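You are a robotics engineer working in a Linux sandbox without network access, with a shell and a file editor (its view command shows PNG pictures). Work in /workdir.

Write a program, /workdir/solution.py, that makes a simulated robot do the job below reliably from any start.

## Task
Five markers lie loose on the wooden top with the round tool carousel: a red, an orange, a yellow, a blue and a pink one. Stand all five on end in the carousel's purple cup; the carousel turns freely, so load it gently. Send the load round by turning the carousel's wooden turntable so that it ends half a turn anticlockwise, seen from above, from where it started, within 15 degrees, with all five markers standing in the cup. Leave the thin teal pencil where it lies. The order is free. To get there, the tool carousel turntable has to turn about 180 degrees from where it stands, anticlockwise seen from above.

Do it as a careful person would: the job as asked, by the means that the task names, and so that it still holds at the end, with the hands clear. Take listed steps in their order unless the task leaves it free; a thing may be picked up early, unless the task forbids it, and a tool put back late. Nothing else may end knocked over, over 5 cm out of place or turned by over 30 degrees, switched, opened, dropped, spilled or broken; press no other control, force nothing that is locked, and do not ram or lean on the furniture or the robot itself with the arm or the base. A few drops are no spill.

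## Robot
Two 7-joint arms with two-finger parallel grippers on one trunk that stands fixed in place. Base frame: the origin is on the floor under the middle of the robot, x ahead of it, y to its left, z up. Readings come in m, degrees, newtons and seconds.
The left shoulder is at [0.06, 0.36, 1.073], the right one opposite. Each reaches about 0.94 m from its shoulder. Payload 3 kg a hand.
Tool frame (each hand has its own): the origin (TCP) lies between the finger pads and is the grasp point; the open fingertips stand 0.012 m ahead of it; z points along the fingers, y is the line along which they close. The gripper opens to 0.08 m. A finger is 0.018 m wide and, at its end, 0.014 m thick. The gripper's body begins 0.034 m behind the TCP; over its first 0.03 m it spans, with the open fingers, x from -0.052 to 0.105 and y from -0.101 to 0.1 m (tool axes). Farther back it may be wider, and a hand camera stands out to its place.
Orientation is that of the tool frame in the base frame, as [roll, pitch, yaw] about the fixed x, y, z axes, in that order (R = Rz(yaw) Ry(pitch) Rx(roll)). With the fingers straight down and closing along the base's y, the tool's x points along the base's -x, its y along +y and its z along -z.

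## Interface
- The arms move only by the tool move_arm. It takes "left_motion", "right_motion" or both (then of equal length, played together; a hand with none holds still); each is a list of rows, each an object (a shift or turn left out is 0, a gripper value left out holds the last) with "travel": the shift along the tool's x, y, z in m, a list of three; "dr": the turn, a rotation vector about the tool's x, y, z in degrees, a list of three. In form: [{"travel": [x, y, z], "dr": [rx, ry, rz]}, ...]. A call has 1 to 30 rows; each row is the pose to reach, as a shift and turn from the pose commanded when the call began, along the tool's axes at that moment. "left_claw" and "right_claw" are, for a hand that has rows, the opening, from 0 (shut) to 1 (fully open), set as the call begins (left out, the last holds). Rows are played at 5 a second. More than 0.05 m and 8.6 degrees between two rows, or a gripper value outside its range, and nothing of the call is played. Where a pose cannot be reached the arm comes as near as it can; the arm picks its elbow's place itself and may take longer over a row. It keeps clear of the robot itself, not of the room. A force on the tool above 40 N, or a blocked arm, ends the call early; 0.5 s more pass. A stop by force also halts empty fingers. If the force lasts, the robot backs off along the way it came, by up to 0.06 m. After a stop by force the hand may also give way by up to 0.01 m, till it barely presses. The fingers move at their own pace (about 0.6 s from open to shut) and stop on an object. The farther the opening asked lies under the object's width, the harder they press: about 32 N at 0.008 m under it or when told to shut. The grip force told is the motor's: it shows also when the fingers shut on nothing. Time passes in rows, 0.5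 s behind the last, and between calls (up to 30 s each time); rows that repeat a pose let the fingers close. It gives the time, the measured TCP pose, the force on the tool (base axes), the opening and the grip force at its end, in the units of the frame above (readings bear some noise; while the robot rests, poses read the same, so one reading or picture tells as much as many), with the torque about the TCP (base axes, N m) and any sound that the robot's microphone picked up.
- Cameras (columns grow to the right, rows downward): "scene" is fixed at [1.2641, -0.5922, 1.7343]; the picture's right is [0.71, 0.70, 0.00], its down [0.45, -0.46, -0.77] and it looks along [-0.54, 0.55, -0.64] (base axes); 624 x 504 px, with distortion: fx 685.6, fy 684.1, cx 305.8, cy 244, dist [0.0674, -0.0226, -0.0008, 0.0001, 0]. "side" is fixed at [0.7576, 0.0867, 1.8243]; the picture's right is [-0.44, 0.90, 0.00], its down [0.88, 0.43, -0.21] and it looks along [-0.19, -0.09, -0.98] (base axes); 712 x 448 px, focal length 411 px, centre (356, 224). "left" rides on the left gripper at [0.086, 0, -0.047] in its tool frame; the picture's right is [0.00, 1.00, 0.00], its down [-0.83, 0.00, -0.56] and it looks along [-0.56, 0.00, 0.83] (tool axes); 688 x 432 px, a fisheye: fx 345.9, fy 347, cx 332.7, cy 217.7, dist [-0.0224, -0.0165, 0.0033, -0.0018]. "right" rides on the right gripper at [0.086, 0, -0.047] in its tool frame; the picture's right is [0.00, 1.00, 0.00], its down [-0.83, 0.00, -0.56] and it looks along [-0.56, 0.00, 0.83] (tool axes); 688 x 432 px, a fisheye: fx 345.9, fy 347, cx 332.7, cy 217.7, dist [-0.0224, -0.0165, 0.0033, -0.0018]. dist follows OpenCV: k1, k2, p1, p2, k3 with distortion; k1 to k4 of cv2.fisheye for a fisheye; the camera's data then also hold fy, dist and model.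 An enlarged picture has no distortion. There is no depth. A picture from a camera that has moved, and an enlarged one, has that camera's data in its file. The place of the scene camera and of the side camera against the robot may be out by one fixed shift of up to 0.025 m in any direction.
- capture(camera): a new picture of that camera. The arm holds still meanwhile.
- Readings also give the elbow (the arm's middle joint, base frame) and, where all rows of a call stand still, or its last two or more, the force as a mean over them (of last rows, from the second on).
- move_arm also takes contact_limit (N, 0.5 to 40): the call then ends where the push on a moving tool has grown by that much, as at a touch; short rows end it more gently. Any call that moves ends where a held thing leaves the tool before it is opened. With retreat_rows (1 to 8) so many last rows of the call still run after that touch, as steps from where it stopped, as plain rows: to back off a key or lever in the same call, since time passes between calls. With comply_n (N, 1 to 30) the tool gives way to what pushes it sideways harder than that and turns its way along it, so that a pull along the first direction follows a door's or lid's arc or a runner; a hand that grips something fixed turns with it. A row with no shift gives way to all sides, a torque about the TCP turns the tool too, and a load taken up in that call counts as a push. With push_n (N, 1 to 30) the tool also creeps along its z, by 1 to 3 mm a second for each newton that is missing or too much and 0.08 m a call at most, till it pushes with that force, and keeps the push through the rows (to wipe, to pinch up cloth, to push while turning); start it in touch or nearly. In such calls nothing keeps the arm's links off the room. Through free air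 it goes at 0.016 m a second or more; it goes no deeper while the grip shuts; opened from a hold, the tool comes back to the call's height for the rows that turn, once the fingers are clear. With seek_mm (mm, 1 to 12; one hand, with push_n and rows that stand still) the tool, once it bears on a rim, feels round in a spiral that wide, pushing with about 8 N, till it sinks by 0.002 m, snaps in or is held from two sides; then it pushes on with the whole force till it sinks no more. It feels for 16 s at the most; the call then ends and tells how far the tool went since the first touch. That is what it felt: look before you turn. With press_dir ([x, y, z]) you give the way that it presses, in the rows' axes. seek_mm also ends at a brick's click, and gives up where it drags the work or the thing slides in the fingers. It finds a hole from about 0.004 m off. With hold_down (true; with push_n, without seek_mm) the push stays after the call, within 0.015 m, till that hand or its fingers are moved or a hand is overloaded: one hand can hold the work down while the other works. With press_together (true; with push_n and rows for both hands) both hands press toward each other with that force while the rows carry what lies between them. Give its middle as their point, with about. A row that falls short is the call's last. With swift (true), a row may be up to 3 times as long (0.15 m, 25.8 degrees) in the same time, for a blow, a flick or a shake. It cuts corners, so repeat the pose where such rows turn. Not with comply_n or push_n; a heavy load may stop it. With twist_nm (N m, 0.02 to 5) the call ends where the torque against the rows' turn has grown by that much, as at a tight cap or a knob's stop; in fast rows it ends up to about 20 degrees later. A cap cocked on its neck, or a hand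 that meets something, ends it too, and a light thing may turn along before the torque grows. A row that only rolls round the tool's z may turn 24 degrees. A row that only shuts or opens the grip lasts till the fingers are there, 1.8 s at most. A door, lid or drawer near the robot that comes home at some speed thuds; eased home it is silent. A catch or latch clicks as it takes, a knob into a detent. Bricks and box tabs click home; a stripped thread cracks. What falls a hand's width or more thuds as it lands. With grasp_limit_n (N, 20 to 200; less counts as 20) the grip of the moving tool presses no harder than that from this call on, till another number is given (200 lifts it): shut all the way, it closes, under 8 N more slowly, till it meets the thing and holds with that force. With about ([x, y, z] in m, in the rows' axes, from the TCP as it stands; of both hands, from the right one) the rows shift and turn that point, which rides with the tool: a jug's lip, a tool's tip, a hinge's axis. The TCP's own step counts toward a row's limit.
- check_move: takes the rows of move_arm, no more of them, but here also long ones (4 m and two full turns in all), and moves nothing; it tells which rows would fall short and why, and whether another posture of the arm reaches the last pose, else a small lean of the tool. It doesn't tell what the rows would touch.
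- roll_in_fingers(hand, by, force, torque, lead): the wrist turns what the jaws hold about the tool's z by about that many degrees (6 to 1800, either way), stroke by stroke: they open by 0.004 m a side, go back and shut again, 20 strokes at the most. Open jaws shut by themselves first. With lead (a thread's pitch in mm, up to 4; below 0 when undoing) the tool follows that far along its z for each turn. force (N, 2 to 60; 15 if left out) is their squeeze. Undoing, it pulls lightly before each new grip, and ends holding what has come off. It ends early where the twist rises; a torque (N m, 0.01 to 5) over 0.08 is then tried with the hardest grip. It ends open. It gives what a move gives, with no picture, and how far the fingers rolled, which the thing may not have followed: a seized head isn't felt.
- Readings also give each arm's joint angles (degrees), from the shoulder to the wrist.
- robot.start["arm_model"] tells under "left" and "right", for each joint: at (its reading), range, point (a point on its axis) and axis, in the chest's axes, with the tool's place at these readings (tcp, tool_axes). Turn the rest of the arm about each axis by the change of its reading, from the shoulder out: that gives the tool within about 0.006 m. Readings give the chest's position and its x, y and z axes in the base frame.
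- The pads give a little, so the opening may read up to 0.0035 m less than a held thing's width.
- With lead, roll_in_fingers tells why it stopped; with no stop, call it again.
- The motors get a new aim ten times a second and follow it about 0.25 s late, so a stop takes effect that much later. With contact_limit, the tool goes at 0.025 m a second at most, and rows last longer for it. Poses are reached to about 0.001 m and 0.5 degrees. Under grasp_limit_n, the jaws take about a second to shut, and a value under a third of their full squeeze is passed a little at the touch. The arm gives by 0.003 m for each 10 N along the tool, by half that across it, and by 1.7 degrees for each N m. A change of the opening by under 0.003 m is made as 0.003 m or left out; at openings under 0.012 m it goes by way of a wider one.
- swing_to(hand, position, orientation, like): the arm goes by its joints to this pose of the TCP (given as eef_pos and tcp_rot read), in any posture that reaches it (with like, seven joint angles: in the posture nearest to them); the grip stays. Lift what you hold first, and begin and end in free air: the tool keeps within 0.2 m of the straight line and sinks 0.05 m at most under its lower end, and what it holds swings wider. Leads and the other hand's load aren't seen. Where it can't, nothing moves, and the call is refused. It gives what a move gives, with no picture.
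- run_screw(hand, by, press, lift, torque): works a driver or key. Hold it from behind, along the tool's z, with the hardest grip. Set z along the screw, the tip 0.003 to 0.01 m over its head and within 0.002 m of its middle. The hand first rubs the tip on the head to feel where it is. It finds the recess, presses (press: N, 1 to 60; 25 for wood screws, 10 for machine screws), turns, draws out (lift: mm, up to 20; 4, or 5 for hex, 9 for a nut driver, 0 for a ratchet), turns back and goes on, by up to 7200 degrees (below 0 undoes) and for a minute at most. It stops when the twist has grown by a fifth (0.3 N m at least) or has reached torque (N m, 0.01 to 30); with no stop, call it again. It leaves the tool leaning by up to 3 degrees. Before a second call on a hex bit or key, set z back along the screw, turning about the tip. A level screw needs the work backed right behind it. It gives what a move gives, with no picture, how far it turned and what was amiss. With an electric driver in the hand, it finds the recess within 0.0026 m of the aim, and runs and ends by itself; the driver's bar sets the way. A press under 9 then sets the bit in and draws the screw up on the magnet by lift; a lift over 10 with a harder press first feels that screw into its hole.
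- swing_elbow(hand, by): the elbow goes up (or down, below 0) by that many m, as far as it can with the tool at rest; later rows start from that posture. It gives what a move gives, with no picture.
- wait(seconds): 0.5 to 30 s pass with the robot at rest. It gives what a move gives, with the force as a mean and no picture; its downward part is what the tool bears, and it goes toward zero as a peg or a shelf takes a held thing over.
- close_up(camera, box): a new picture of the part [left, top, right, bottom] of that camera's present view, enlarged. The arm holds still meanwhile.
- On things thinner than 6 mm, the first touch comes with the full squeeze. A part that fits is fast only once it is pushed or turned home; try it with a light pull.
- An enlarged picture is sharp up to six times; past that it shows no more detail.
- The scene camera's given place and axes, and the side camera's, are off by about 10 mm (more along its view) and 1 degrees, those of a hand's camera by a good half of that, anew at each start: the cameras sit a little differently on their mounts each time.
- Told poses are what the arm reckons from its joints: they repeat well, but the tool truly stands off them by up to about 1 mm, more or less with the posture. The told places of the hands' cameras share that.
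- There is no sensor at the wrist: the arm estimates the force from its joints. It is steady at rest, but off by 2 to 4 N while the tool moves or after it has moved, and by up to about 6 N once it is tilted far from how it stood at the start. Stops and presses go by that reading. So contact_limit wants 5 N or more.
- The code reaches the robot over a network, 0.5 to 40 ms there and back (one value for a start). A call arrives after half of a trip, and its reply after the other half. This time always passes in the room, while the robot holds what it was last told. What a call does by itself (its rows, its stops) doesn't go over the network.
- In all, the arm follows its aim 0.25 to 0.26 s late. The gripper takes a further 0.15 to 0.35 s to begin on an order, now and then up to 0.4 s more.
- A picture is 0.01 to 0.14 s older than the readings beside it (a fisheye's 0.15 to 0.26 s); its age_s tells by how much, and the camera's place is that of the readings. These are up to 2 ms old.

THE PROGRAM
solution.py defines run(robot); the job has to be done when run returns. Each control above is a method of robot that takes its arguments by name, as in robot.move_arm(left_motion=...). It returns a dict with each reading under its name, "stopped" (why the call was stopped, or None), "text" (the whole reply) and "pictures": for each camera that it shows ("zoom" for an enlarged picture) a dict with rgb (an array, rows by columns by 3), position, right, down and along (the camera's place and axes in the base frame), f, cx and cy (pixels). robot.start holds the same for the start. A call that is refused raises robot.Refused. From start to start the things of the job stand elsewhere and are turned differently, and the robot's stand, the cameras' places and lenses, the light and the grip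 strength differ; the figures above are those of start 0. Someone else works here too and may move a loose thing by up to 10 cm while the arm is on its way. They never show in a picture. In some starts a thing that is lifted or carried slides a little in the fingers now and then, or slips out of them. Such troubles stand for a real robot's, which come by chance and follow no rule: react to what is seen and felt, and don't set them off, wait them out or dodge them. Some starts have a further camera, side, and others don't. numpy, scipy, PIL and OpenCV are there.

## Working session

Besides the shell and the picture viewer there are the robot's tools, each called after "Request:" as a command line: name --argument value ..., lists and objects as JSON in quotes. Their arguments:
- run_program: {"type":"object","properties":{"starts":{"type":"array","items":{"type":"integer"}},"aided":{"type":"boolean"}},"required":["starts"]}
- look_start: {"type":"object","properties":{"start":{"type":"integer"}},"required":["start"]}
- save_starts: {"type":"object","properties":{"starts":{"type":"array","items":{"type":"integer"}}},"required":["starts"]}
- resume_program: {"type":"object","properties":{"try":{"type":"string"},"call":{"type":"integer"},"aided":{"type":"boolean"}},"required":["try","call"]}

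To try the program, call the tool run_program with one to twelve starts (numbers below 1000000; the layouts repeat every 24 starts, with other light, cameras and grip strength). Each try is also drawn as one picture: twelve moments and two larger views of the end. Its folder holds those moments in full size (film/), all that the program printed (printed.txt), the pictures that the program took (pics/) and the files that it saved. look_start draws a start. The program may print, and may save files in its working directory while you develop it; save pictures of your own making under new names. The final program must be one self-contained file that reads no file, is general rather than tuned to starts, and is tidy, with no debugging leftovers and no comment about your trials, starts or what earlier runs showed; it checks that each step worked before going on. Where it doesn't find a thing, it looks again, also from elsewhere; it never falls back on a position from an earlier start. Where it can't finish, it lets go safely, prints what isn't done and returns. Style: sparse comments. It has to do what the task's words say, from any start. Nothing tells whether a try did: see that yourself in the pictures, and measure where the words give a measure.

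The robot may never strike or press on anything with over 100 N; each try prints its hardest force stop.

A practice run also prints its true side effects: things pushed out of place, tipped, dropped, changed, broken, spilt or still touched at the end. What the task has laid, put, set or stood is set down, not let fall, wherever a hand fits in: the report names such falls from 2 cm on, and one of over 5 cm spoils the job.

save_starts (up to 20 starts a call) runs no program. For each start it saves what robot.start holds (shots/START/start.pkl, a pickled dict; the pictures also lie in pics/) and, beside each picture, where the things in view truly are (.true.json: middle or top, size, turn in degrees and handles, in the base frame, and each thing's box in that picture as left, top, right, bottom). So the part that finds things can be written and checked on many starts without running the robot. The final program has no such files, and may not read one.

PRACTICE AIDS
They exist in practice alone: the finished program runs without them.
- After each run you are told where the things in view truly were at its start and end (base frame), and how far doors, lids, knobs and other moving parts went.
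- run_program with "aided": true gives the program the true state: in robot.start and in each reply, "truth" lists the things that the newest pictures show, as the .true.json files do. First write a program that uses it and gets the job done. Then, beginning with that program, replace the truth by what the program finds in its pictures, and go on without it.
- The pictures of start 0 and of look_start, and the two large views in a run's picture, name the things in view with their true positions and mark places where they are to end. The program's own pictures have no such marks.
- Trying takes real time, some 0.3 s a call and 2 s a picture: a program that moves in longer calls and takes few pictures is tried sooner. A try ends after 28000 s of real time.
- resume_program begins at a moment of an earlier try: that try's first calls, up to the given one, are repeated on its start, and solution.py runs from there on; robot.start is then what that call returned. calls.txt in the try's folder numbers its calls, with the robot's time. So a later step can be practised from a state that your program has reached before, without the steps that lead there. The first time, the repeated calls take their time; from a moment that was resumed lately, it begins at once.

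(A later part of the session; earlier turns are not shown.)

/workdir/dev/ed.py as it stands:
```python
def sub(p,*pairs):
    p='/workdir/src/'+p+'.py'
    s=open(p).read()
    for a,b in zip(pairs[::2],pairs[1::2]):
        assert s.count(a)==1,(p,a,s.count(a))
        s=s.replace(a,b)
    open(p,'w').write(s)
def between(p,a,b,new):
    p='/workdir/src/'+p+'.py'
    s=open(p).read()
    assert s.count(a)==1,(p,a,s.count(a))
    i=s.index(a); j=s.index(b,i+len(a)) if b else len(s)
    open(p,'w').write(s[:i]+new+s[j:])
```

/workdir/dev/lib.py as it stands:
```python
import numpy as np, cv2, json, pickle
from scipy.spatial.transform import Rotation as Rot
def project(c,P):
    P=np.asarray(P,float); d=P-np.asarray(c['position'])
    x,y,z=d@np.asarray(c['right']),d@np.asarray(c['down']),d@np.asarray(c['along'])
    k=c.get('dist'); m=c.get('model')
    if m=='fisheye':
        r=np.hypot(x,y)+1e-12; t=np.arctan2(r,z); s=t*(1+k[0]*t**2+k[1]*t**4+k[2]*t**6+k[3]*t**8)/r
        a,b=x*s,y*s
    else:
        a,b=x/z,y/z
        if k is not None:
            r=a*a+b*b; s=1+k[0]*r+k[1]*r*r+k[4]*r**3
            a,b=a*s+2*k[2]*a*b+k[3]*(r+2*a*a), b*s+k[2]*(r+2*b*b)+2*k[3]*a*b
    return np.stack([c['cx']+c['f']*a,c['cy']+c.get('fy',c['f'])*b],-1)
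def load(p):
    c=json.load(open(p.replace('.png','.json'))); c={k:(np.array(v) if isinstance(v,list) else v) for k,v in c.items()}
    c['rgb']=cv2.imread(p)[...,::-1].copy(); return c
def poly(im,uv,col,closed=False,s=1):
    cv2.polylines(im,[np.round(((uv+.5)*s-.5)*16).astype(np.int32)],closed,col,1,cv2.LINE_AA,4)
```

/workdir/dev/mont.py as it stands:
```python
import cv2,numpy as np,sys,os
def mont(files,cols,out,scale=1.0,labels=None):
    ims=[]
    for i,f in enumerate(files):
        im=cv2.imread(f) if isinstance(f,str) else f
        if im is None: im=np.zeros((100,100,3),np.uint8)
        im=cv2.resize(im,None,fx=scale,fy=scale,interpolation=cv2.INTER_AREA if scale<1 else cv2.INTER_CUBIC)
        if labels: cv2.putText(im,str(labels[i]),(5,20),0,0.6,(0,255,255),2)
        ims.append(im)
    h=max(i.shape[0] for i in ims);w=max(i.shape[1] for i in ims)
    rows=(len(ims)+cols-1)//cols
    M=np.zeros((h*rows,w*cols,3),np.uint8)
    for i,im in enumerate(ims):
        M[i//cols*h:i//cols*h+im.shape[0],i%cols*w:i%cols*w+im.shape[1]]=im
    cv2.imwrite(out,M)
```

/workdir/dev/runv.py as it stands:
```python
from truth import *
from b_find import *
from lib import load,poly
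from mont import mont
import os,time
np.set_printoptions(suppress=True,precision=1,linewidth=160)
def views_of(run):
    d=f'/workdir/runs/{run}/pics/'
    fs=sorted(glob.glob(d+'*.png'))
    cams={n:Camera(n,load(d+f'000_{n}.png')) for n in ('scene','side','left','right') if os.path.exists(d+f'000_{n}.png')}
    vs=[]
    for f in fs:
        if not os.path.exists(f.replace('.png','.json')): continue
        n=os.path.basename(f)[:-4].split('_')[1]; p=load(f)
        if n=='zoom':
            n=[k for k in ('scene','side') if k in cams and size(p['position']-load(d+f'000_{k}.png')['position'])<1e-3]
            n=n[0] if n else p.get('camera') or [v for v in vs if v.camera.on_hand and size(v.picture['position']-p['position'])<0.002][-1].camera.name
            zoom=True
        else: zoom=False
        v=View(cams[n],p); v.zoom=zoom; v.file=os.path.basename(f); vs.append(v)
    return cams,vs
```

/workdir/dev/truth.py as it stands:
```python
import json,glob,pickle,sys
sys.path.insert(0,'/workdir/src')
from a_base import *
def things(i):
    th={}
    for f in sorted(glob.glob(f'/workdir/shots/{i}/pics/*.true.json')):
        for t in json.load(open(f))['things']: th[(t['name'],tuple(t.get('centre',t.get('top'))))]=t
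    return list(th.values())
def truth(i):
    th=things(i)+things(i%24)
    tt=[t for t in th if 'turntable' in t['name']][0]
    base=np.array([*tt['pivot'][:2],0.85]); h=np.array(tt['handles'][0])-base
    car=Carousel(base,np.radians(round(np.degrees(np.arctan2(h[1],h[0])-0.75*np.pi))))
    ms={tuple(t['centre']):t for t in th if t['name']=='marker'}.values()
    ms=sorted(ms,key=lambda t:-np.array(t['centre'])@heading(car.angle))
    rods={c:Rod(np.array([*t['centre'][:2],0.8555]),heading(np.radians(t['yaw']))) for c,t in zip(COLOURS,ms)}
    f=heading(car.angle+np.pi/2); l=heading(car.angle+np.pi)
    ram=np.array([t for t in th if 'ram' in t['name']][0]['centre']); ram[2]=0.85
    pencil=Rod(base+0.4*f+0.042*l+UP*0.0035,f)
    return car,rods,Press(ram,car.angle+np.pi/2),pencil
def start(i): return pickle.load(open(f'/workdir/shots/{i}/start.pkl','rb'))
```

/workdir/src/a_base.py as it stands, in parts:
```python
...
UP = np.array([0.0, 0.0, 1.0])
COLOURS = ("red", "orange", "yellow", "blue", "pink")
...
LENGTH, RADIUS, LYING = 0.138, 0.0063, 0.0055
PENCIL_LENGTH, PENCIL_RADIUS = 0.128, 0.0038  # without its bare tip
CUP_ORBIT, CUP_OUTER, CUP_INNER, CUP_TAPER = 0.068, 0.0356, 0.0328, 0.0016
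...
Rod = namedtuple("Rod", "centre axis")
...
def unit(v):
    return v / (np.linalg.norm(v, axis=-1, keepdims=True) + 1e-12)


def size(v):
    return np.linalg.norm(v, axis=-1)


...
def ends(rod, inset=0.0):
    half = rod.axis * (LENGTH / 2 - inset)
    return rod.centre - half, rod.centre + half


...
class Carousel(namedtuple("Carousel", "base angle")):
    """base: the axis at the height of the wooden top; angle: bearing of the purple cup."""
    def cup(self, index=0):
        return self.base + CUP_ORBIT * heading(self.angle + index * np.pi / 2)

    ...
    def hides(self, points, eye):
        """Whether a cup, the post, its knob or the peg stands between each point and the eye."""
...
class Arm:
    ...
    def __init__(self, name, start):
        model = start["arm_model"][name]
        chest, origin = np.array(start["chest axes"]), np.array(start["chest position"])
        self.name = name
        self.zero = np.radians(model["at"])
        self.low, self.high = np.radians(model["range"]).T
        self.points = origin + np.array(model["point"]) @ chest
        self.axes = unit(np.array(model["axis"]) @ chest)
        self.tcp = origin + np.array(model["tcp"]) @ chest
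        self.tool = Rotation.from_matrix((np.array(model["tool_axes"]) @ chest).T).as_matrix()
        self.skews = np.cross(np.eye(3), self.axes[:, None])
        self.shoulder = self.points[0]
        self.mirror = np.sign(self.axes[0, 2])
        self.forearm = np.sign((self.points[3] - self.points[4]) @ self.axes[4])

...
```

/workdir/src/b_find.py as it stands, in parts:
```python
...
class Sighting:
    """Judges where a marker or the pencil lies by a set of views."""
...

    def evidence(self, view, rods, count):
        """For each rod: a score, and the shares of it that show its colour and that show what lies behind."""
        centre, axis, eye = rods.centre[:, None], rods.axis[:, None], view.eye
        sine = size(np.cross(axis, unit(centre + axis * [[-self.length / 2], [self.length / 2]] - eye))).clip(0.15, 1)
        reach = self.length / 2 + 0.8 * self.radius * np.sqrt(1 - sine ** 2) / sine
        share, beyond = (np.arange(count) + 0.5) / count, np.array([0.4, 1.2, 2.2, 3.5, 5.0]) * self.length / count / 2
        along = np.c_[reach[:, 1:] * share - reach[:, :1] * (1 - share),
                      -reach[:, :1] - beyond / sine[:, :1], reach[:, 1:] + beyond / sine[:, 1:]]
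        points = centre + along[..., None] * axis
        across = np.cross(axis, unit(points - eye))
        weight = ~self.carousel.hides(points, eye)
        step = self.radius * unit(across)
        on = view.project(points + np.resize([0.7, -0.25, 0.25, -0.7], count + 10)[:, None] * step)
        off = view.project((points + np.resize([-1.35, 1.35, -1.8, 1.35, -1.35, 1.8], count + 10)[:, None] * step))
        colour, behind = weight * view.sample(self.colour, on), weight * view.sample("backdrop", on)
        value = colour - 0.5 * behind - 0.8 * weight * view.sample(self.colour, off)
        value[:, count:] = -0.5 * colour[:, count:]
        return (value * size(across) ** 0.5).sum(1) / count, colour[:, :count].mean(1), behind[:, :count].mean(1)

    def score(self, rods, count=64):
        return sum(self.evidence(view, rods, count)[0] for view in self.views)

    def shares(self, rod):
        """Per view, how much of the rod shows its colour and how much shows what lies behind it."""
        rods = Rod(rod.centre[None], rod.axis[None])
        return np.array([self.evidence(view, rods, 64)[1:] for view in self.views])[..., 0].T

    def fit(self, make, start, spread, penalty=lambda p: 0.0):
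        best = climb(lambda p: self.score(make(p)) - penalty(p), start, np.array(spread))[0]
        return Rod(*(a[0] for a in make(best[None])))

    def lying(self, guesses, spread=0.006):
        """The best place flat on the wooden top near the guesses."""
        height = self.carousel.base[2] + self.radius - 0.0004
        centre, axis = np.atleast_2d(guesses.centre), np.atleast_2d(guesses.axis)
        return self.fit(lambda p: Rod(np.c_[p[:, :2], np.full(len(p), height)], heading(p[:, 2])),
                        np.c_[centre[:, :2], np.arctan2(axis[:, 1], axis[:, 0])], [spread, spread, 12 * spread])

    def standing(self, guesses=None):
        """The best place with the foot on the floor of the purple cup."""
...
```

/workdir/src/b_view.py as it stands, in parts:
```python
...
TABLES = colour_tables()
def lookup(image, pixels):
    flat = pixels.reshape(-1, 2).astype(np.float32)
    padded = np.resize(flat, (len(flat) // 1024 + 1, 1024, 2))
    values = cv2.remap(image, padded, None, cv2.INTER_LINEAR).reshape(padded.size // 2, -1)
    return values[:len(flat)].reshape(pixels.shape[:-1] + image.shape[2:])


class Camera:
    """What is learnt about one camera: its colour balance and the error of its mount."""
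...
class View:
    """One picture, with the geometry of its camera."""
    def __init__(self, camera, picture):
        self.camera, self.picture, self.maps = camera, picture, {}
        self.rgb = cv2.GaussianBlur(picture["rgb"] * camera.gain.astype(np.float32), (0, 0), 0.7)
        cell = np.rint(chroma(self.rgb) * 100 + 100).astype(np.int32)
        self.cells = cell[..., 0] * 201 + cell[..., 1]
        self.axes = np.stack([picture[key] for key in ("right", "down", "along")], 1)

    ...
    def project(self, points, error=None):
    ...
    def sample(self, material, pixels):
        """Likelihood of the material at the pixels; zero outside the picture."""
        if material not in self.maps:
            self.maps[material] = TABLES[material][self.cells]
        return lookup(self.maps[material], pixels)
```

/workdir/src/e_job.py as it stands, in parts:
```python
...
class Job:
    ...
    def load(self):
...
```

```bash
cd /workdir; tail -n +8 runs/009_start8/dev.txt | cut -c1-190 | head -90
```

```text
[42 18] == orange right B45 direct=True open=0.032 cost=0.3 
[58 19] hover 3.3  err [0, 1, -1] lean 90
[60 19] down [-0.1 -0.   0.2] F=[1.9, 0.0, 1.0] 
[63 19] place 0.0 [ 14.  19. 101.] of 56 
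[68 23] hold moved 4.9 [[54, 48, 0, 59], [32, 19, 6, 7]] w=0.0122  err [-1, 0, 1] lean 7 err [2, 0, 2] lean 7
[68 23] place 0.0 [ 14.  19. 101.] of 56 
[84 28]   orange in cup True [[37, 24, 36, 22, 41], [14, 59, 19, 49, 5]] moved 8  err [2, 1, 0] lean 9
[84 28] == red right B45 direct=True open=0.032 cost=0.0 
[91 29] yellow on top [ 0.614 -0.039  0.855] [0.47 0.15] moved 6  err [-2, 1, -1] lean 90
[91 29] blue on top [0.615 0.035 0.855] [0.31 0.06] moved 7  err [-1, 5, -1] lean 90
[91 29] hover 1.4  err [1, -1, -1] lean 90
[94 29] down [-0.2 -0.  -0.1] F=[0.8, 0.0, 2.2] 
[97 29] place 0.8 [ 21. -10. 101.] of 43 
[102 33] hold moved 4.2 [[60, 0, 21, 70], [23, 11, 15, 8]] w=0.0122  err [0, 1, 1] lean 7 err [2, -1, 2] lean 6
[102 33] place 0.8 [ 21. -10. 101.] of 43 
[118 38]   red in cup True [[39, 75, 42, 49, 17], [6, 5, 3, 19, 12]] moved 7  err [1, -1, 0] lean 10
[118 38]   orange in cup True [[38, 24, 39, 25, 42], [14, 59, 16, 45, 4]] moved 3  err [3, 1, 0] lean 9
[118 38] == yellow right A27 direct=True open=0.032 cost=0.4 
[130 39] blue on top [0.608 0.035 0.855] [0.56 0.18] moved 9  err [-8, 5, -1] lean 90
[130 39] pink on top [0.612 0.103 0.855] [0.75 0.04] moved 6  err [-4, 3, -1] lean 90
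[130 39] hover 1.2  err [2, 0, -1] lean 90
[132 39] down [-0.1  0.1  0.3] F=[-0.1, -1.6, 1.6] 
[136 39] place 1.4 [-14.  19. 101.] of 13 
[141 43] hold moved 3.0 [[31, 65, 50, 50], [57, 13, 28, 8]] w=0.012  err [0, 0, 2] lean 7 err [2, 0, 1] lean 7
[141 43] place 1.3 [-14.  19. 101.] of 19 
[157 48]   red in cup True [[65, 65, 38, 47, 17], [18, 14, 4, 17, 9]] moved 3  err [2, -1, 0] lean 9
[157 48]   orange in cup True [[42, 43, 40, 20, 44], [33, 38, 14, 52, 3]] moved 4  err [3, 0, 0] lean 11
[157 48]   yellow in cup True [[79, 24, 12, 9, 15], [20, 54, 27, 40, 9]] moved 22  err [11, 4, -1] lean 14
[157 48] == blue right B18 direct=True open=0.032 cost=0.6 
[173 49] hover 3.1  err [3, -1, -1] lean 90
[176 49] down [-0.1  0.2  0.3] F=[-0.1, -1.4, 2.5] 
[179 49] place 0.9 [ -9. -21. 101.] of 12 
[185 53] hold moved 2.1 [[40, 12, 28, 71], [13, 13, 35, 4]] w=0.012  err [0, 1, 4] lean 7 err [1, 0, 6] lean 7
   !! r t=192.4 stop=stopped in row 8 (right hand): the force on the tool changed by as much as was asked; the commanded pose now lies on the row's line, as far along as the tool got err=[-0
[202 58]   red in cup True [[21, 64, 42, 44, 18], [3, 5, 4, 24, 16]] moved 8  err [-1, -2, 0] lean 11
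[202 58]   orange in cup True [[5, 27, 43, 35, 35], [5, 46, 17, 48, 8]] moved 13  err [-2, 3, 0] lean 12
[202 58]   yellow in cup False [[0, 0, 1, 0, 0], [2, 8, 5, 5, 9]] moved 67  err [-9, -8, -3] lean 18
[202 58]   blue in cup True [[13, 26, 25, 2, 14], [2, 31, 13, 13, 11]] moved 9  err [0, 0, 1] lean 6
[207 63] !! yellow not on top [ 0.392 -0.007  0.855] [[0, 0, 0, 0], [4, 0, 9, 15]] 
[212 67]   red in cup True [[78, 38, 0, 17], [10, 5, 6, 7]] moved 10  err [3, -1, 0] lean 7
[212 67]   orange in cup True [[41, 42, 0, 43], [40, 13, 9, 4]] moved 12  err [2, 0, 0] lean 11
[212 67]   yellow in cup False [[14, 8, 0, 19], [55, 14, 9, 7]] moved None  err [-1, 0, 0] lean 7
[212 67]   blue in cup True [[24, 22, 0, 15], [57, 16, 9, 9]] moved 6  err [-2, 0, 0] lean 7
[217 68] !! yellow not on top [ 0.381 -0.011  0.855] [[0, 0, 0, 0, 0], [3, 0, 7, 13, 3]] 
[222 70] !! yellow not on top [ 0.355 -0.667  0.855] [[0, 0, 0, 0, 0, 23], [0, 0, 1, 26, 0, 23]] 
[227 72] !! yellow not on top [ 0.365 -0.67   0.855] [[0, 0, 0, 0, 0, 24, 0], [0, 0, 7, 24, 0, 23, 0]] 
[231 73] !! yellow not on top [ 0.35  -0.689  0.855] [[0, 0, 0, 0, 0, 11, 0, 0], [0, 0, 2, 11, 0, 23, 0, 0]] 
[235 74] == pink left A27 direct=True open=0.032 cost=-0.3 
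[252 76] hover 1.5  err [1, 0, -1] lean 90
[255 76] down [-0.3  0.6  0.1] F=[0.2, 0.6, 1.7] 
[258 76] place 0.6 [-11.  20. 101.] of 39 
[265 80] hold moved 2.4 [[72, 75, 70, 65], [6, 1, 7, 3]] w=0.012  err [0, 0, 1] lean 8 err [1, -1, 0] lean 8
[280 85] angle -6.7 
[280 85]   red in cup True [[65, 69, 42, 44, 12], [13, 13, 4, 11, 16]] moved 10  err [2, 0, 0] lean 9
[280 85]   orange in cup True [[28, 34, 44, 19, 45], [25, 29, 11, 42, 29]] moved 6  err [0, 1, 0] lean 8
[280 85]   yellow in cup False [[13, 25, 16, 32, 20], [42, 44, 29, 47, 31]] moved None  err [1, -4, -1] lean 27
[280 85]   blue in cup True [[21, 32, 13, 18, 19], [29, 36, 17, 11, 18]] moved 52  err [3, -2, 0] lean 14
[280 85]   pink in cup True [[80, 76, 15, 33, 49], [4, 10, 13, 38, 15]] moved 17  err [3, -2, -1] lean 13
[280 85] == stroke left 187 of 187 z=[ 0.  0. -1.] 
[302 85] turned 93.3 F=[1.2, -0.7, -0.4] w=0.0278 
[306 85] turned 187.0 F=[-1.5, -1.1, 1.3] w=0.0278 
[314 94]   red in cup True [[41, 54, 62, 24, 33], [20, 17, 3, 16, 10]] moved 5  err [0, 2, 0] lean 11
[314 94]   orange in cup True [[29, 20, 15, 29, 38], [20, 37, 16, 24, 9]] moved 3  err [1, 0, 0] lean 8
[314 94]   yellow in cup False [[11, 23, 15, 4, 5], [39, 45, 24, 37, 1]] moved None  err [-3, 1, -2] lean 30
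[314 94]   blue in cup False [[0, 0, 0, 0, 0], [0, 28, 2, 16, 0]] moved 60  err [11, 1, 1] lean 4
[314 94]   pink in cup True [[13, 77, 27, 74, 0], [13, 8, 9, 6, 0]] moved 3  err [-2, 1, -1] lean 13
[320 99] !! yellow not on top [ 0.386 -0.033  0.855] [[0, 0, 0, 0], [7, 0, 1, 7]] 
[326 103]   red in cup True [[56, 64, 63, 34], [22, 2, 14, 8]] moved 3  err [0, 2, 0] lean 8
[326 103]   orange in cup True [[42, 16, 33, 39], [22, 16, 21, 10]] moved 1  err [1, 0, 0] lean 8
[326 103]   yellow in cup False [[23, 18, 22, 8], [50, 22, 43, 1]] moved None  err [-3, 2, -2] lean 29
[326 103]   blue in cup False [[0, 0, 0, 0], [4, 1, 18, 0]] moved None  err [-1, 5, 1] lean 5
[326 103]   pink in cup True [[76, 26, 70, 0], [8, 9, 6, 0]] moved 2  err [-3, 1, -1] lean 12
[334 105] !! yellow not on top [0.02  0.087 0.855] [[0, 0, 0, 0, 3], [12, 5, 0, 12, 17]] 
[341 107] !! yellow not on top [-0.013  0.095  0.855] [[0, 0, 0, 0, 0, 0], [13, 0, 0, 11, 5, 0]] 
[346 109] !! yellow not on top [-0.222  0.147  0.855] [[0, 0, 0, 0, 0, 0, 0], [6, 0, 0, 0, 0, 0, 2]] 
[349 110] !! yellow not on top [-0.261  0.174  0.855] [[0, 0, 0, 0, 0, 0, 0, 0], [8, 0, 0, 0, 0, 0, 5, 8]] 
[355 116] !! blue not on top [0.172 0.224 0.855] [[0, 0, 0, 0], [5, 8, 0, 11]] 
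[360 120]   red in cup True [[55, 63, 63, 33], [17, 1, 14, 9]] moved 0  err [0, 2, 0] lean 9
[360 120]   orange in cup True [[44, 16, 31, 38], [18, 17, 23, 8]] moved 3  err [1, -2, 0] lean 7
[360 120]   yellow in cup False [[22, 18, 24, 8], [58, 20, 43, 1]] moved None  err [-1, 3, -2] lean 29
[360 120]   blue in cup False [[13, 9, 7, 5], [27, 8, 24, 13]] moved None  err [2, 3, -1] lean 14
[360 120]   pink in cup True [[76, 27, 73, 0], [7, 7, 6, 0]] moved 2  err [-2, 1, -1] lean 13
[370 122] !! blue not on top [0.175 0.225 0.855] [[0, 0, 0, 0, 0], [4, 8, 0, 12, 0]] 
[377 124] !! blue not on top [0.163 0.243 0.855] [[0, 0, 0, 0, 0, 0], [6, 8, 0, 11, 0, 3]] 
[383 126] !! blue not on top [0.17  0.238 0.855] [[3, 0, 0, 0, 0, 0, 0], [9, 15, 0, 12, 0, 4, 8]] 
[387 127] !! blue not on top [0.185 0.236 0.855] [[0, 0, 0, 0, 0, 0, 0, 0], [5, 17, 0, 11, 0, 5, 10, 10]] 
[395 133]   red in cup True [[0, 58, 61, 0, 21], [0, 13, 2, 9, 11]] moved 1  err [-1, 2, 0] lean 9
[395 133]   orange in cup True [[0, 19, 14, 11, 42], [0, 43, 16, 16, 14]] moved 11  err [0, 2, 0] lean 8
[395 133]   yellow in cup False [[15, 24, 17, 0, 7], [28, 47, 21, 7, 23]] moved None  err [1, 3, -1] lean 27
[395 133]   blue in cup False [[0, 10, 8, 0, 18], [0, 17, 8, 8, 16]] moved None  err [3, 2, -2] lean 16
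```

```bash
cd /workdir; grep '!! [rl]' runs/009_start*/dev.txt | cut -c1-60,190-; cat > dev/pics.py <<'E'
import sys,glob,os
from mont import mont
def pics(run):
    fs=sorted(glob.glob(f'/workdir/runs/{run}/pics/*.png'),key=lambda f:int(os.path.basename(f).split('_')[0]))
    return fs
if __name__=='__main__':
    fs=pics(sys.argv[1]); idx=[]
    for a in sys.argv[4:]:
        if '-' in a: lo,hi=map(int,a.split('-')); idx+=range(lo,hi+1)
        else: idx.append(int(a))
    mont([fs[i-1] for i in idx],int(sys.argv[2]),'/tmp/m.png',float(sys.argv[3]),[f'{i} '+os.path.basename(fs[i-1])[:-4] for i in idx])
E
cd dev; python3 pics.py 009_start8 5 0.55 44-48 54-58 81-85 90-94
```

```text
runs/009_start0/dev.txt:   !! l t=118.6 stop=stopped (left h0.0
runs/009_start8/dev.txt:   !! r t=192.4 stop=stopped in row g as the tool got err=[-0.  -0.   1.7] 0.1 F=[-1.3, -1.1, 0.6] w=0.012
```

View /tmp/m.png

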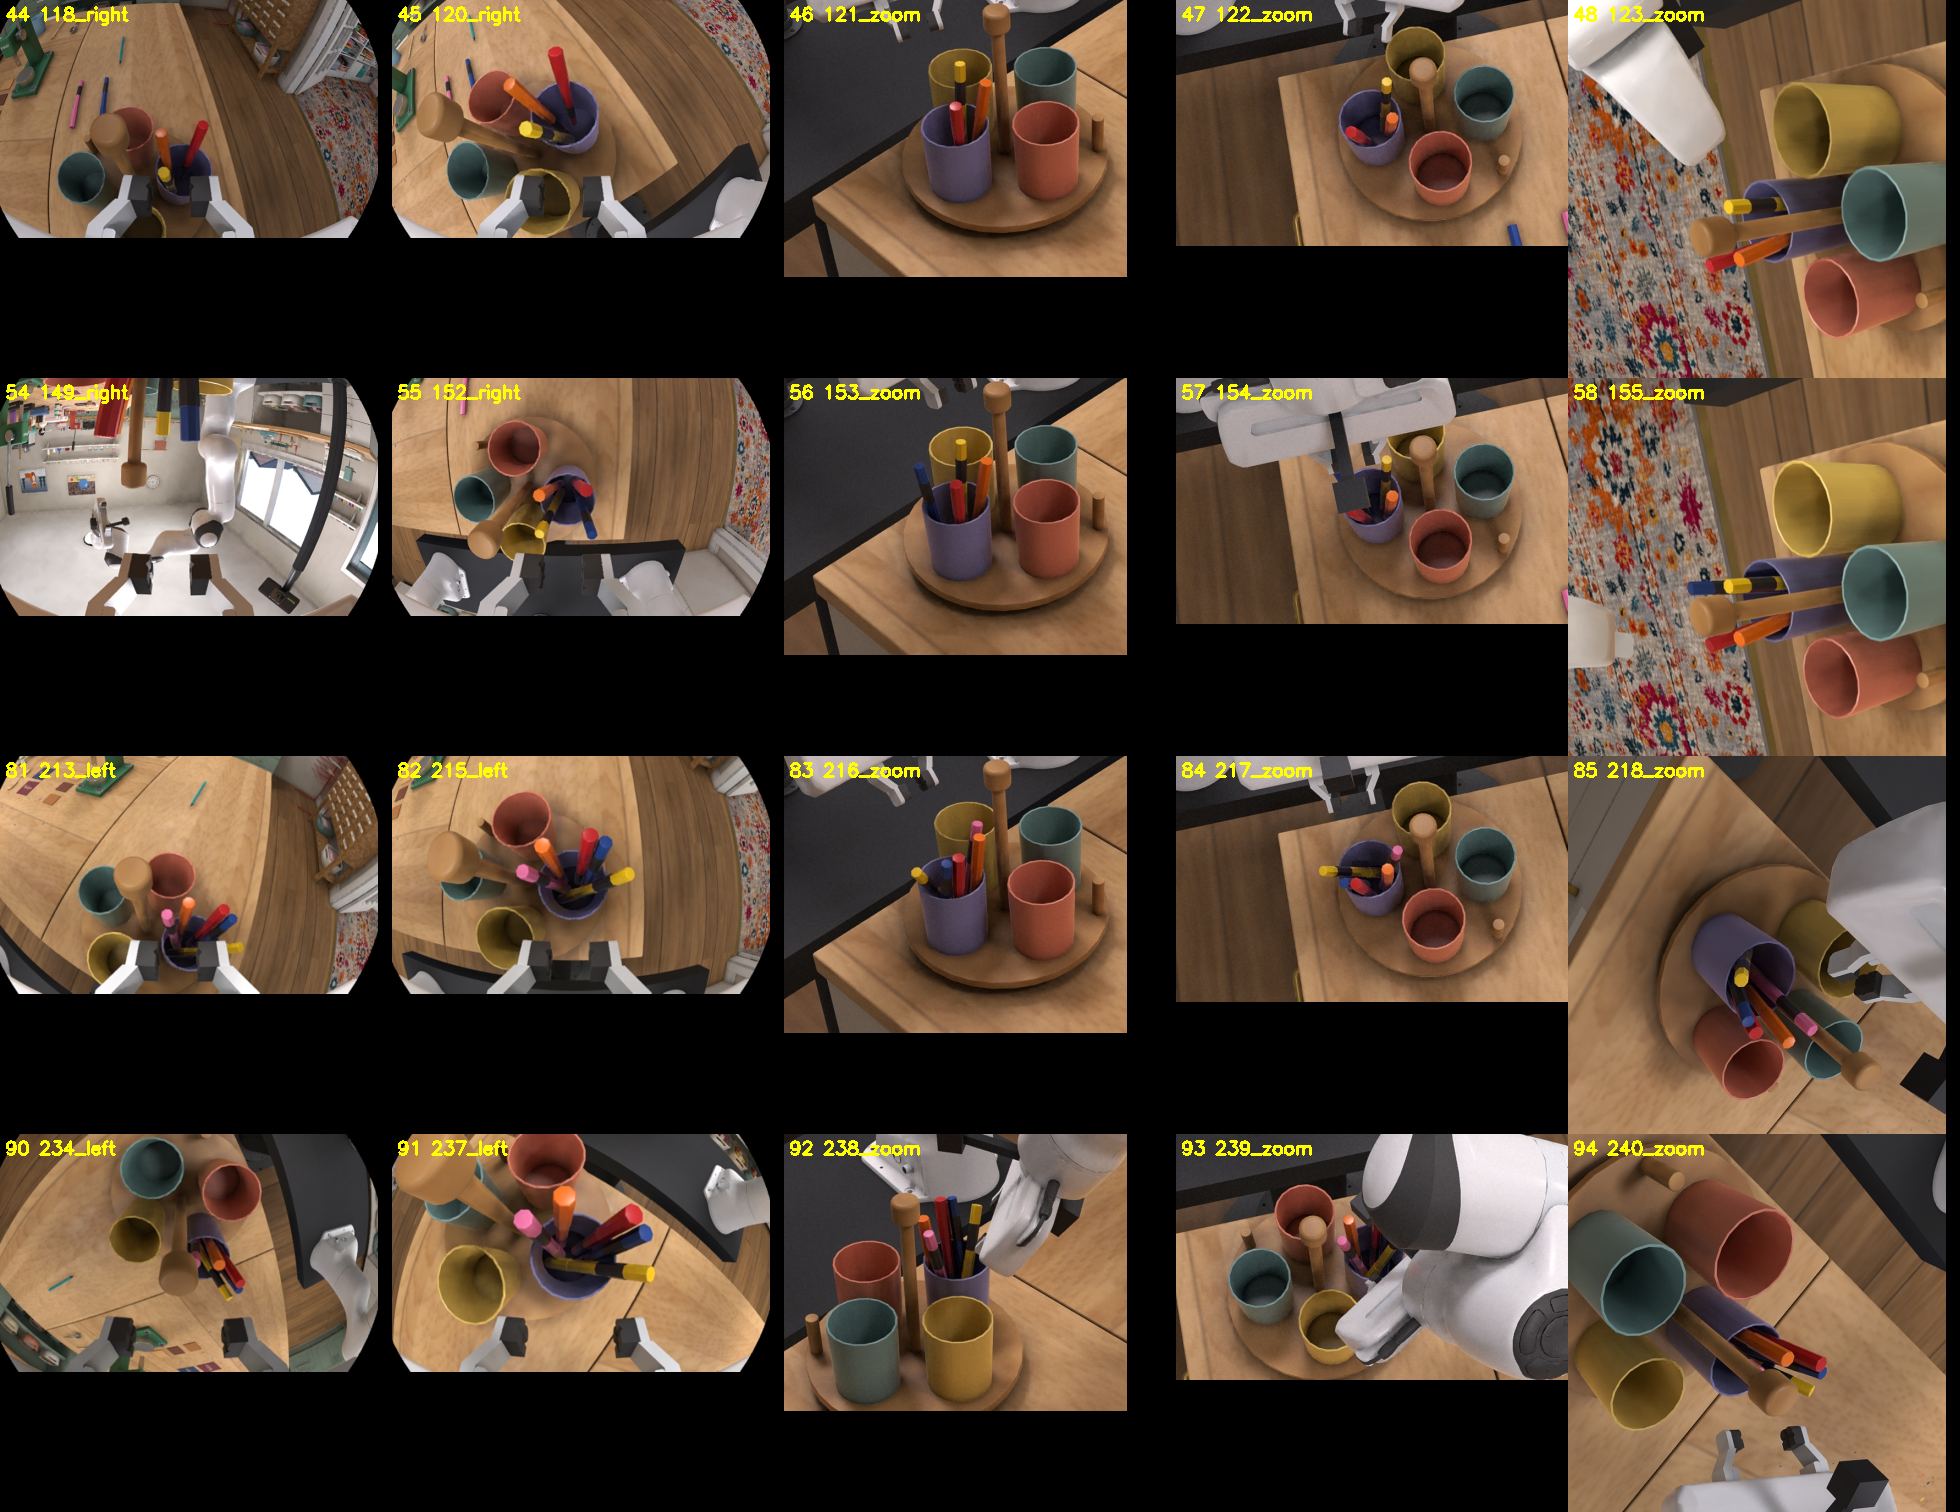

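```bash
cd /workdir/dev; export OMP_NUM_THREADS=1 OPENBLAS_NUM_THREADS=1; cat > runl.py <<'E'
from runv import *
from pics import pics
def replay(run):
    """log entries, cameras, views (1-based by picture count)"""
    log=pickle.load(open(f'/workdir/runs/{run}/log.pkl','rb'))
    fs=pics(run); d=os.path.dirname(fs[0])+'/'
    cams={n:Camera(n,load(d+f'000_{n}.png')) for n in ('scene','side','left','right') if os.path.exists(d+f'000_{n}.png')}
    for n,c in cams.items(): c.error=log[-1][4][n]
    names=[];last={}
    for f in fs:
        n=os.path.basename(f)[:-4].split('_')[1]; pos=np.array(json.load(open(f.replace('.png','.json')))['position'])
        if n=='zoom': n=min(last,key=lambda k:size(last[k]-pos))
        else: last[n]=pos
        names.append(n)
    def view(i):
        v=View(cams[names[i-1]],load(fs[i-1])); v.file=os.path.basename(fs[i-1])[:-4]; v.i=i; return v
    return log,cams,view
def outline(im,v,rod,col=(0,255,0),r=RADIUS):
    a,b=ends(rod); ac=unit(np.cross(rod.axis,unit(rod.centre-v.eye)))*r
    P=np.vstack([np.linspace(a+ac,b+ac,8),np.linspace(b-ac,a-ac,8)]); px=v.project(P)
    if (px>-5e3).all(): cv2.polylines(im,[(px*16).astype(np.int32)],True,col,1,cv2.LINE_AA,4)
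def crop(im,v,c,r,n=300):
    p=v.project(c); h=max(20,v.picture['f']*r/size(v.eye-c)); M=np.array([[n/2/h,0,n/2-p[0]*n/2/h],[0,n/2/h,n/2-p[1]*n/2/h]])
    return cv2.warpAffine(im,M,(n,n),flags=cv2.INTER_CUBIC)
def bgr(v): return np.ascontiguousarray(v.picture['rgb'][...,::-1]).astype(np.uint8)
E
cat > t_band.py <<'E'
from runl import *
log,cams,view=replay('009_start8'); car,rods,_,_=truth(8)
for i in (17,18):
  v=view(i); print(v.file, np.median(v.rgb.max(-1)))
  for c in ('yellow','orange','blue'):
    r=rods[c]; s=np.arange(-0.078,0.0785,0.001); P=r.centre+s[:,None]*r.axis
    cos=unit(v.eye-P)@r.axis; s2=s+0.0055*cos/np.sqrt(1-cos**2)
    rgb=lookup(v.rgb,v.project(P)); k=v.sample(c,v.project(P))>0.4
    print(c,(1000*s2[1:][k[1:]!=k[:-1]]).round(),'band rgb',rgb[np.abs(s2+0.04)<0.008].mean(0),rgb[np.abs(s2-0.04)<0.008].mean(0))
E
python3 t_band.py
```

```text
036_zoom 170.96295
yellow [-72. -49. -20.  66.] band rgb [49.4 46.1 46.2] [206.2 162.4  26.1]
orange [-71. -51. -18.  69.] band rgb [67.7 62.  62.3] [221.6 109.6  46.4]
blue [-71. -49. -21.  65.] band rgb [51.3 47.1 47.9] [ 38.3  59.5 119.3]
038_zoom 169.3895
yellow [-73. -53. -22.  66.] band rgb [64.3 62.7 66.1] [223.7 181.9  48.4]
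orange [-69. -50. -20.  69.] band rgb [50.2 42.9 42.5] [207.1  98.3  29.1]
blue [-73. -52. -23.  66.] band rgb [57.9 55.9 57.2] [ 42.7  66.3 130. ]
```

```bash
cd /workdir/dev; export OMP_NUM_THREADS=1 OPENBLAS_NUM_THREADS=1; python3 - <<'E'
from ed import *
sub('a_base','PENCIL_LENGTH, PENCIL_RADIUS =','BAND_OFFSET, BAND_HALF = 0.0355, 0.0148  # the black grip of a marker\nPENCIL_LENGTH, PENCIL_RADIUS =')
sub('b_view','''        self.axes = np.stack([picture[key]''','''        brightness = self.rgb.max(-1)
        dark = np.clip(3.0 - 6.0 * brightness / np.percentile(brightness[::4, ::4], 80), 0, 1).astype(np.float32)
        self.maps = {"black": dark * TABLES["grey"][self.cells]}
        self.maps.update({"not " + name: (1 - dark) * TABLES["not " + name][self.cells] for name in ()})
        self.dark = dark
        self.axes = np.stack([picture[key]''')
between('b_view','        brightness = self.rgb.max(-1)','        self.axes =','''        brightness = self.rgb.max(-1)
        dark = np.clip(3.0 - 6.0 * brightness / np.percentile(brightness[::4, ::4], 80), 0, 1).astype(np.float32)
        self.maps = {"black": dark * TABLES["grey"][self.cells], "backdrop": (1 - dark) * TABLES["backdrop"][self.cells]}
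''')
sub('b_view','self.camera, self.picture, self.maps = camera, picture, {}','self.camera, self.picture = camera, picture')
between('b_find','    def evidence(self','    def fit(self','''    def evidence(self, view, rods, count):
        """A score, the share that shows the colour and the share that shows what lies behind.

        Each comes twice for each rod: with the black grip toward the one end and toward the other.
        """
        centre, axis, eye = rods.centre[:, None], rods.axis[:, None], view.eye
        sine = size(np.cross(axis, unit(centre + axis * [[-self.length / 2], [self.length / 2]] - eye))).clip(0.15, 1)
        reach = self.length / 2 + 0.8 * self.radius * np.sqrt(1 - sine ** 2) / sine
        share, beyond = (np.arange(count) + 0.5) / count, np.array([0.4, 1.2, 2.2, 3.5, 5.0]) * self.length / count / 2
        along = np.c_[reach[:, 1:] * share - reach[:, :1] * (1 - share),
                      -reach[:, :1] - beyond / sine[:, :1], reach[:, 1:] + beyond / sine[:, 1:]]
        points = centre + along[..., None] * axis
        sight = unit(eye - points)
        across = np.cross(axis, sight)
        sine = size(across).clip(0.15, 1)
        surface = along + 0.8 * self.radius * (sight * axis).sum(-1) / sine
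        grip = (np.abs(np.multiply.outer([1, -1], surface) - BAND_OFFSET) < BAND_HALF) & (self.colour != "pencil")
        weight = ~self.carousel.hides(points, eye)
        step = self.radius * across / sine[..., None]
        on = view.project(points + np.resize([0.7, -0.25, 0.25, -0.7], count + 10)[:, None] * step)
        off = view.project((points + np.resize([-1.35, 1.35, -1.8, 1.35, -1.35, 1.8], count + 10)[:, None] * step))
        colour, behind, black = (weight * view.sample(material, on) for material in (self.colour, "backdrop", "black"))
        value = np.where(grip, 0.5 * (black - colour), colour - 0.1 * black)
        value -= 0.5 * behind + weight * (0.8 * view.sample(self.colour, off) + 0.25 * grip * view.sample("black", off))
        value[..., count:] = -0.5 * colour[:, count:]
        return np.array([(value * sine ** 0.5).sum(-1), (colour * ~grip)[..., :count].sum(-1),
                         np.tile(behind[:, :count].sum(-1), (2, 1))]) / count

    def score(self, rods, count=64):
        return sum(self.evidence(view, rods, count)[0] for view in self.views).max(0)

    def shares(self, rod):
        """Per view, how much of the rod shows its colour and how much shows what lies behind it."""
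        found = np.array([self.evidence(view, Rod(rod.centre[None], rod.axis[None]), 64)[..., 0] for view in self.views])
        return found[:, 1:, found[:, 0].sum(0).argmax()].T

''')
E
cat > t_cup.py <<'E'
from runl import *
def cases(run):
    log,cams,view=replay(run); seen=set()
    for k,e in enumerate(log):
        if ' in cup ' in e[1] and e[5] not in seen:
            seen.add(e[5]); n=e[1].split('[[')[1].split(']')[0].count(',')+1
            yield e,[view(i) for i in range(e[5]-n+1,e[5]+1)]
if __name__=='__main__':
  rows=[]; show=set(map(int,sys.argv[2:]))
  for e,views in cases(sys.argv[1]):
    car=Carousel(*e[3]); ms=[np.array(t['centre']) for t in e[6] if t['name']=='marker' and t['centre'][2]>0.9]
    out=[];rods={}
    for c in COLOURS:
        s=Sighting(views,c,car); r=s.standing(); sh=s.shares(r); rods[c]=r
        out.append(f"{c[0]}:{s.score(Rod(r.centre[None],r.axis[None]))[0]:5.2f} {sh[0].max():.2f} {sh[0].sum():.1f}/{sh[1].sum():.1f} e{1000*min([size(m-r.centre) for m in ms]+[0.099]):2.0f}")
    print(f'{e[5]:3d}',len(ms),' | '.join(out),flush=True)
    if e[5] in show:
        for v in (views+views)[:5]:
            im=bgr(v)
            for c in COLOURS: outline(im,v,rods[c],dict(red=(0,0,255),orange=(0,140,255),yellow=(0,255,255),blue=(255,120,0),pink=(255,0,255))[c])
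            rows.append(crop(im,v,car.cup()+UP*0.12,0.075,330))
  if rows: mont(rows,5,'/tmp/m.png')
E
(python3 t_cup.py 009_start0 > /tmp/o0 &  python3 t_cup.py 009_start8 48 58 85 94; wait; cat /tmp/o0)
```

```text
 28 1 r:-0.09 0.00 0.0/0.2 e25 | o: 0.95 0.42 1.6/0.9 e 3 | y:-0.08 0.00 0.0/0.2 e23 | b:-0.08 0.02 0.1/0.3 e17 | p:-0.01 0.26 0.4/0.3 e17
 38 2 r: 1.05 0.58 2.1/0.4 e 2 | o: 1.06 0.42 1.7/0.9 e 3 | y:-0.06 0.00 0.0/0.1 e17 | b:-0.00 0.27 0.3/0.2 e19 | p: 0.11 0.17 0.4/0.2 e14
 48 3 r: 1.63 0.64 2.4/0.3 e 1 | o: 1.16 0.45 1.9/0.9 e 2 | y: 0.48 0.21 0.8/0.7 e 4 | b:-0.01 0.01 0.0/0.4 e12 | p: 0.25 0.19 0.6/0.2 e 5
 58 4 r: 0.92 0.50 1.7/0.4 e 0 | o: 0.70 0.42 1.3/0.9 e 2 | y: 0.54 0.20 0.7/0.5 e 3 | b: 0.79 0.29 0.9/0.2 e 1 | p: 0.26 0.15 0.3/0.1 e 7
 67 4 r: 0.69 0.58 1.2/0.3 e 0 | o: 0.85 0.44 1.3/0.4 e 1 | y: 0.29 0.19 0.4/0.4 e 4 | b: 0.41 0.23 0.6/0.3 e 1 | p: 0.21 0.29 0.4/0.2 e16
 85 5 r: 1.26 0.63 2.3/0.2 e 1 | o: 0.89 0.46 1.7/1.0 e 1 | y: 0.55 0.31 1.0/0.7 e 3 | b: 0.68 0.26 1.0/0.4 e 3 | p: 0.95 0.72 2.4/0.4 e 2
 94 5 r: 1.56 0.61 2.2/0.3 e 2 | o: 0.77 0.39 1.4/0.6 e 3 | y: 0.52 0.25 0.7/0.6 e 2 | b: 0.21 0.11 0.3/0.3 e 5 | p: 0.83 0.70 1.8/0.0 e 1
103 5 r: 1.56 0.62 2.1/0.2 e 1 | o: 0.84 0.41 1.3/0.3 e 1 | y: 0.53 0.22 0.7/0.5 e 3 | b: 0.27 0.14 0.4/0.2 e 6 | p: 0.91 0.72 1.6/0.0 e 3
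120 5 r: 1.53 0.61 2.1/0.1 e 1 | o: 0.84 0.41 1.3/0.3 e 1 | y: 0.49 0.23 0.7/0.6 e 3 | b: 0.26 0.13 0.4/0.2 e 6 | p: 0.90 0.74 1.6/0.0 e 3
133 5 r: 1.03 0.61 1.4/0.2 e 2 | o: 0.51 0.39 0.9/0.5 e 4 | y: 0.51 0.24 0.7/0.7 e 3 | b: 0.29 0.17 0.4/0.3 e 2 | p: 1.14 0.59 1.7/0.1 e 2
 28 1 r: 0.85 0.33 1.1/0.2 e 1 | o: 0.15 0.01 0.0/0.1 e 2 | y: 0.14 0.00 0.0/0.1 e 3 | b: 0.14 0.00 0.0/0.1 e 2 | p: 0.43 0.45 0.8/0.1 e 2
 46 2 r: 0.63 0.38 1.0/0.3 e 2 | o: 0.13 0.09 0.1/0.3 e 2 | y: 0.46 0.24 0.8/0.6 e 3 | b: 0.10 0.00 0.0/0.2 e 3 | p: 0.33 0.39 0.7/0.2 e 2
 70 3 r: 1.27 0.54 1.6/0.4 e 1 | o: 0.18 0.03 0.0/0.2 e 4 | y: 0.51 0.25 0.8/0.7 e 4 | b: 0.17 0.00 0.0/0.2 e 4 | p: 2.21 0.75 3.0/0.1 e 1
 87 4 r: 1.01 0.51 1.3/0.3 e 2 | o: 0.15 0.04 0.1/0.3 e 4 | y: 0.54 0.28 0.8/0.8 e 3 | b: 0.89 0.47 1.4/0.6 e 2 | p: 1.67 0.76 2.4/0.2 e 2
 96 4 r: 0.49 0.30 0.7/0.2 e 3 | o: 0.09 0.04 0.1/0.2 e 1 | y: 0.26 0.28 0.4/0.4 e 1 | b: 0.63 0.38 1.0/0.3 e 2 | p: 1.35 0.62 2.0/0.1 e 1
112 5 r: 0.97 0.43 1.4/0.3 e 2 | o: 0.76 0.29 1.0/0.5 e 1 | y: 0.45 0.23 0.8/0.6 e 6 | b: 1.41 0.57 1.9/0.3 e 2 | p: 1.89 0.72 3.0/0.1 e 1
125 5 r: 0.75 0.41 1.2/0.3 e 2 | o: 0.61 0.28 1.0/0.5 e 4 | y: 0.38 0.27 0.7/0.7 e 5 | b: 0.67 0.27 1.0/0.2 e 2 | p: 1.42 0.75 3.0/0.1 e 3
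134 5 r: 0.70 0.63 1.0/0.2 e 2 | o: 0.48 0.24 0.7/0.4 e 1 | y: 0.13 0.17 0.3/0.5 e 8 | b: 0.46 0.34 0.7/0.3 e 3 | p: 0.69 0.69 1.2/0.1 e 9
146 5 r: 1.45 0.62 1.9/0.1 e 1 | o: 0.57 0.22 0.9/0.5 e 1 | y: 0.57 0.26 0.9/0.8 e 3 | b: 0.45 0.21 0.8/0.4 e 3 | p: 1.13 0.67 2.2/0.1 e 4
```

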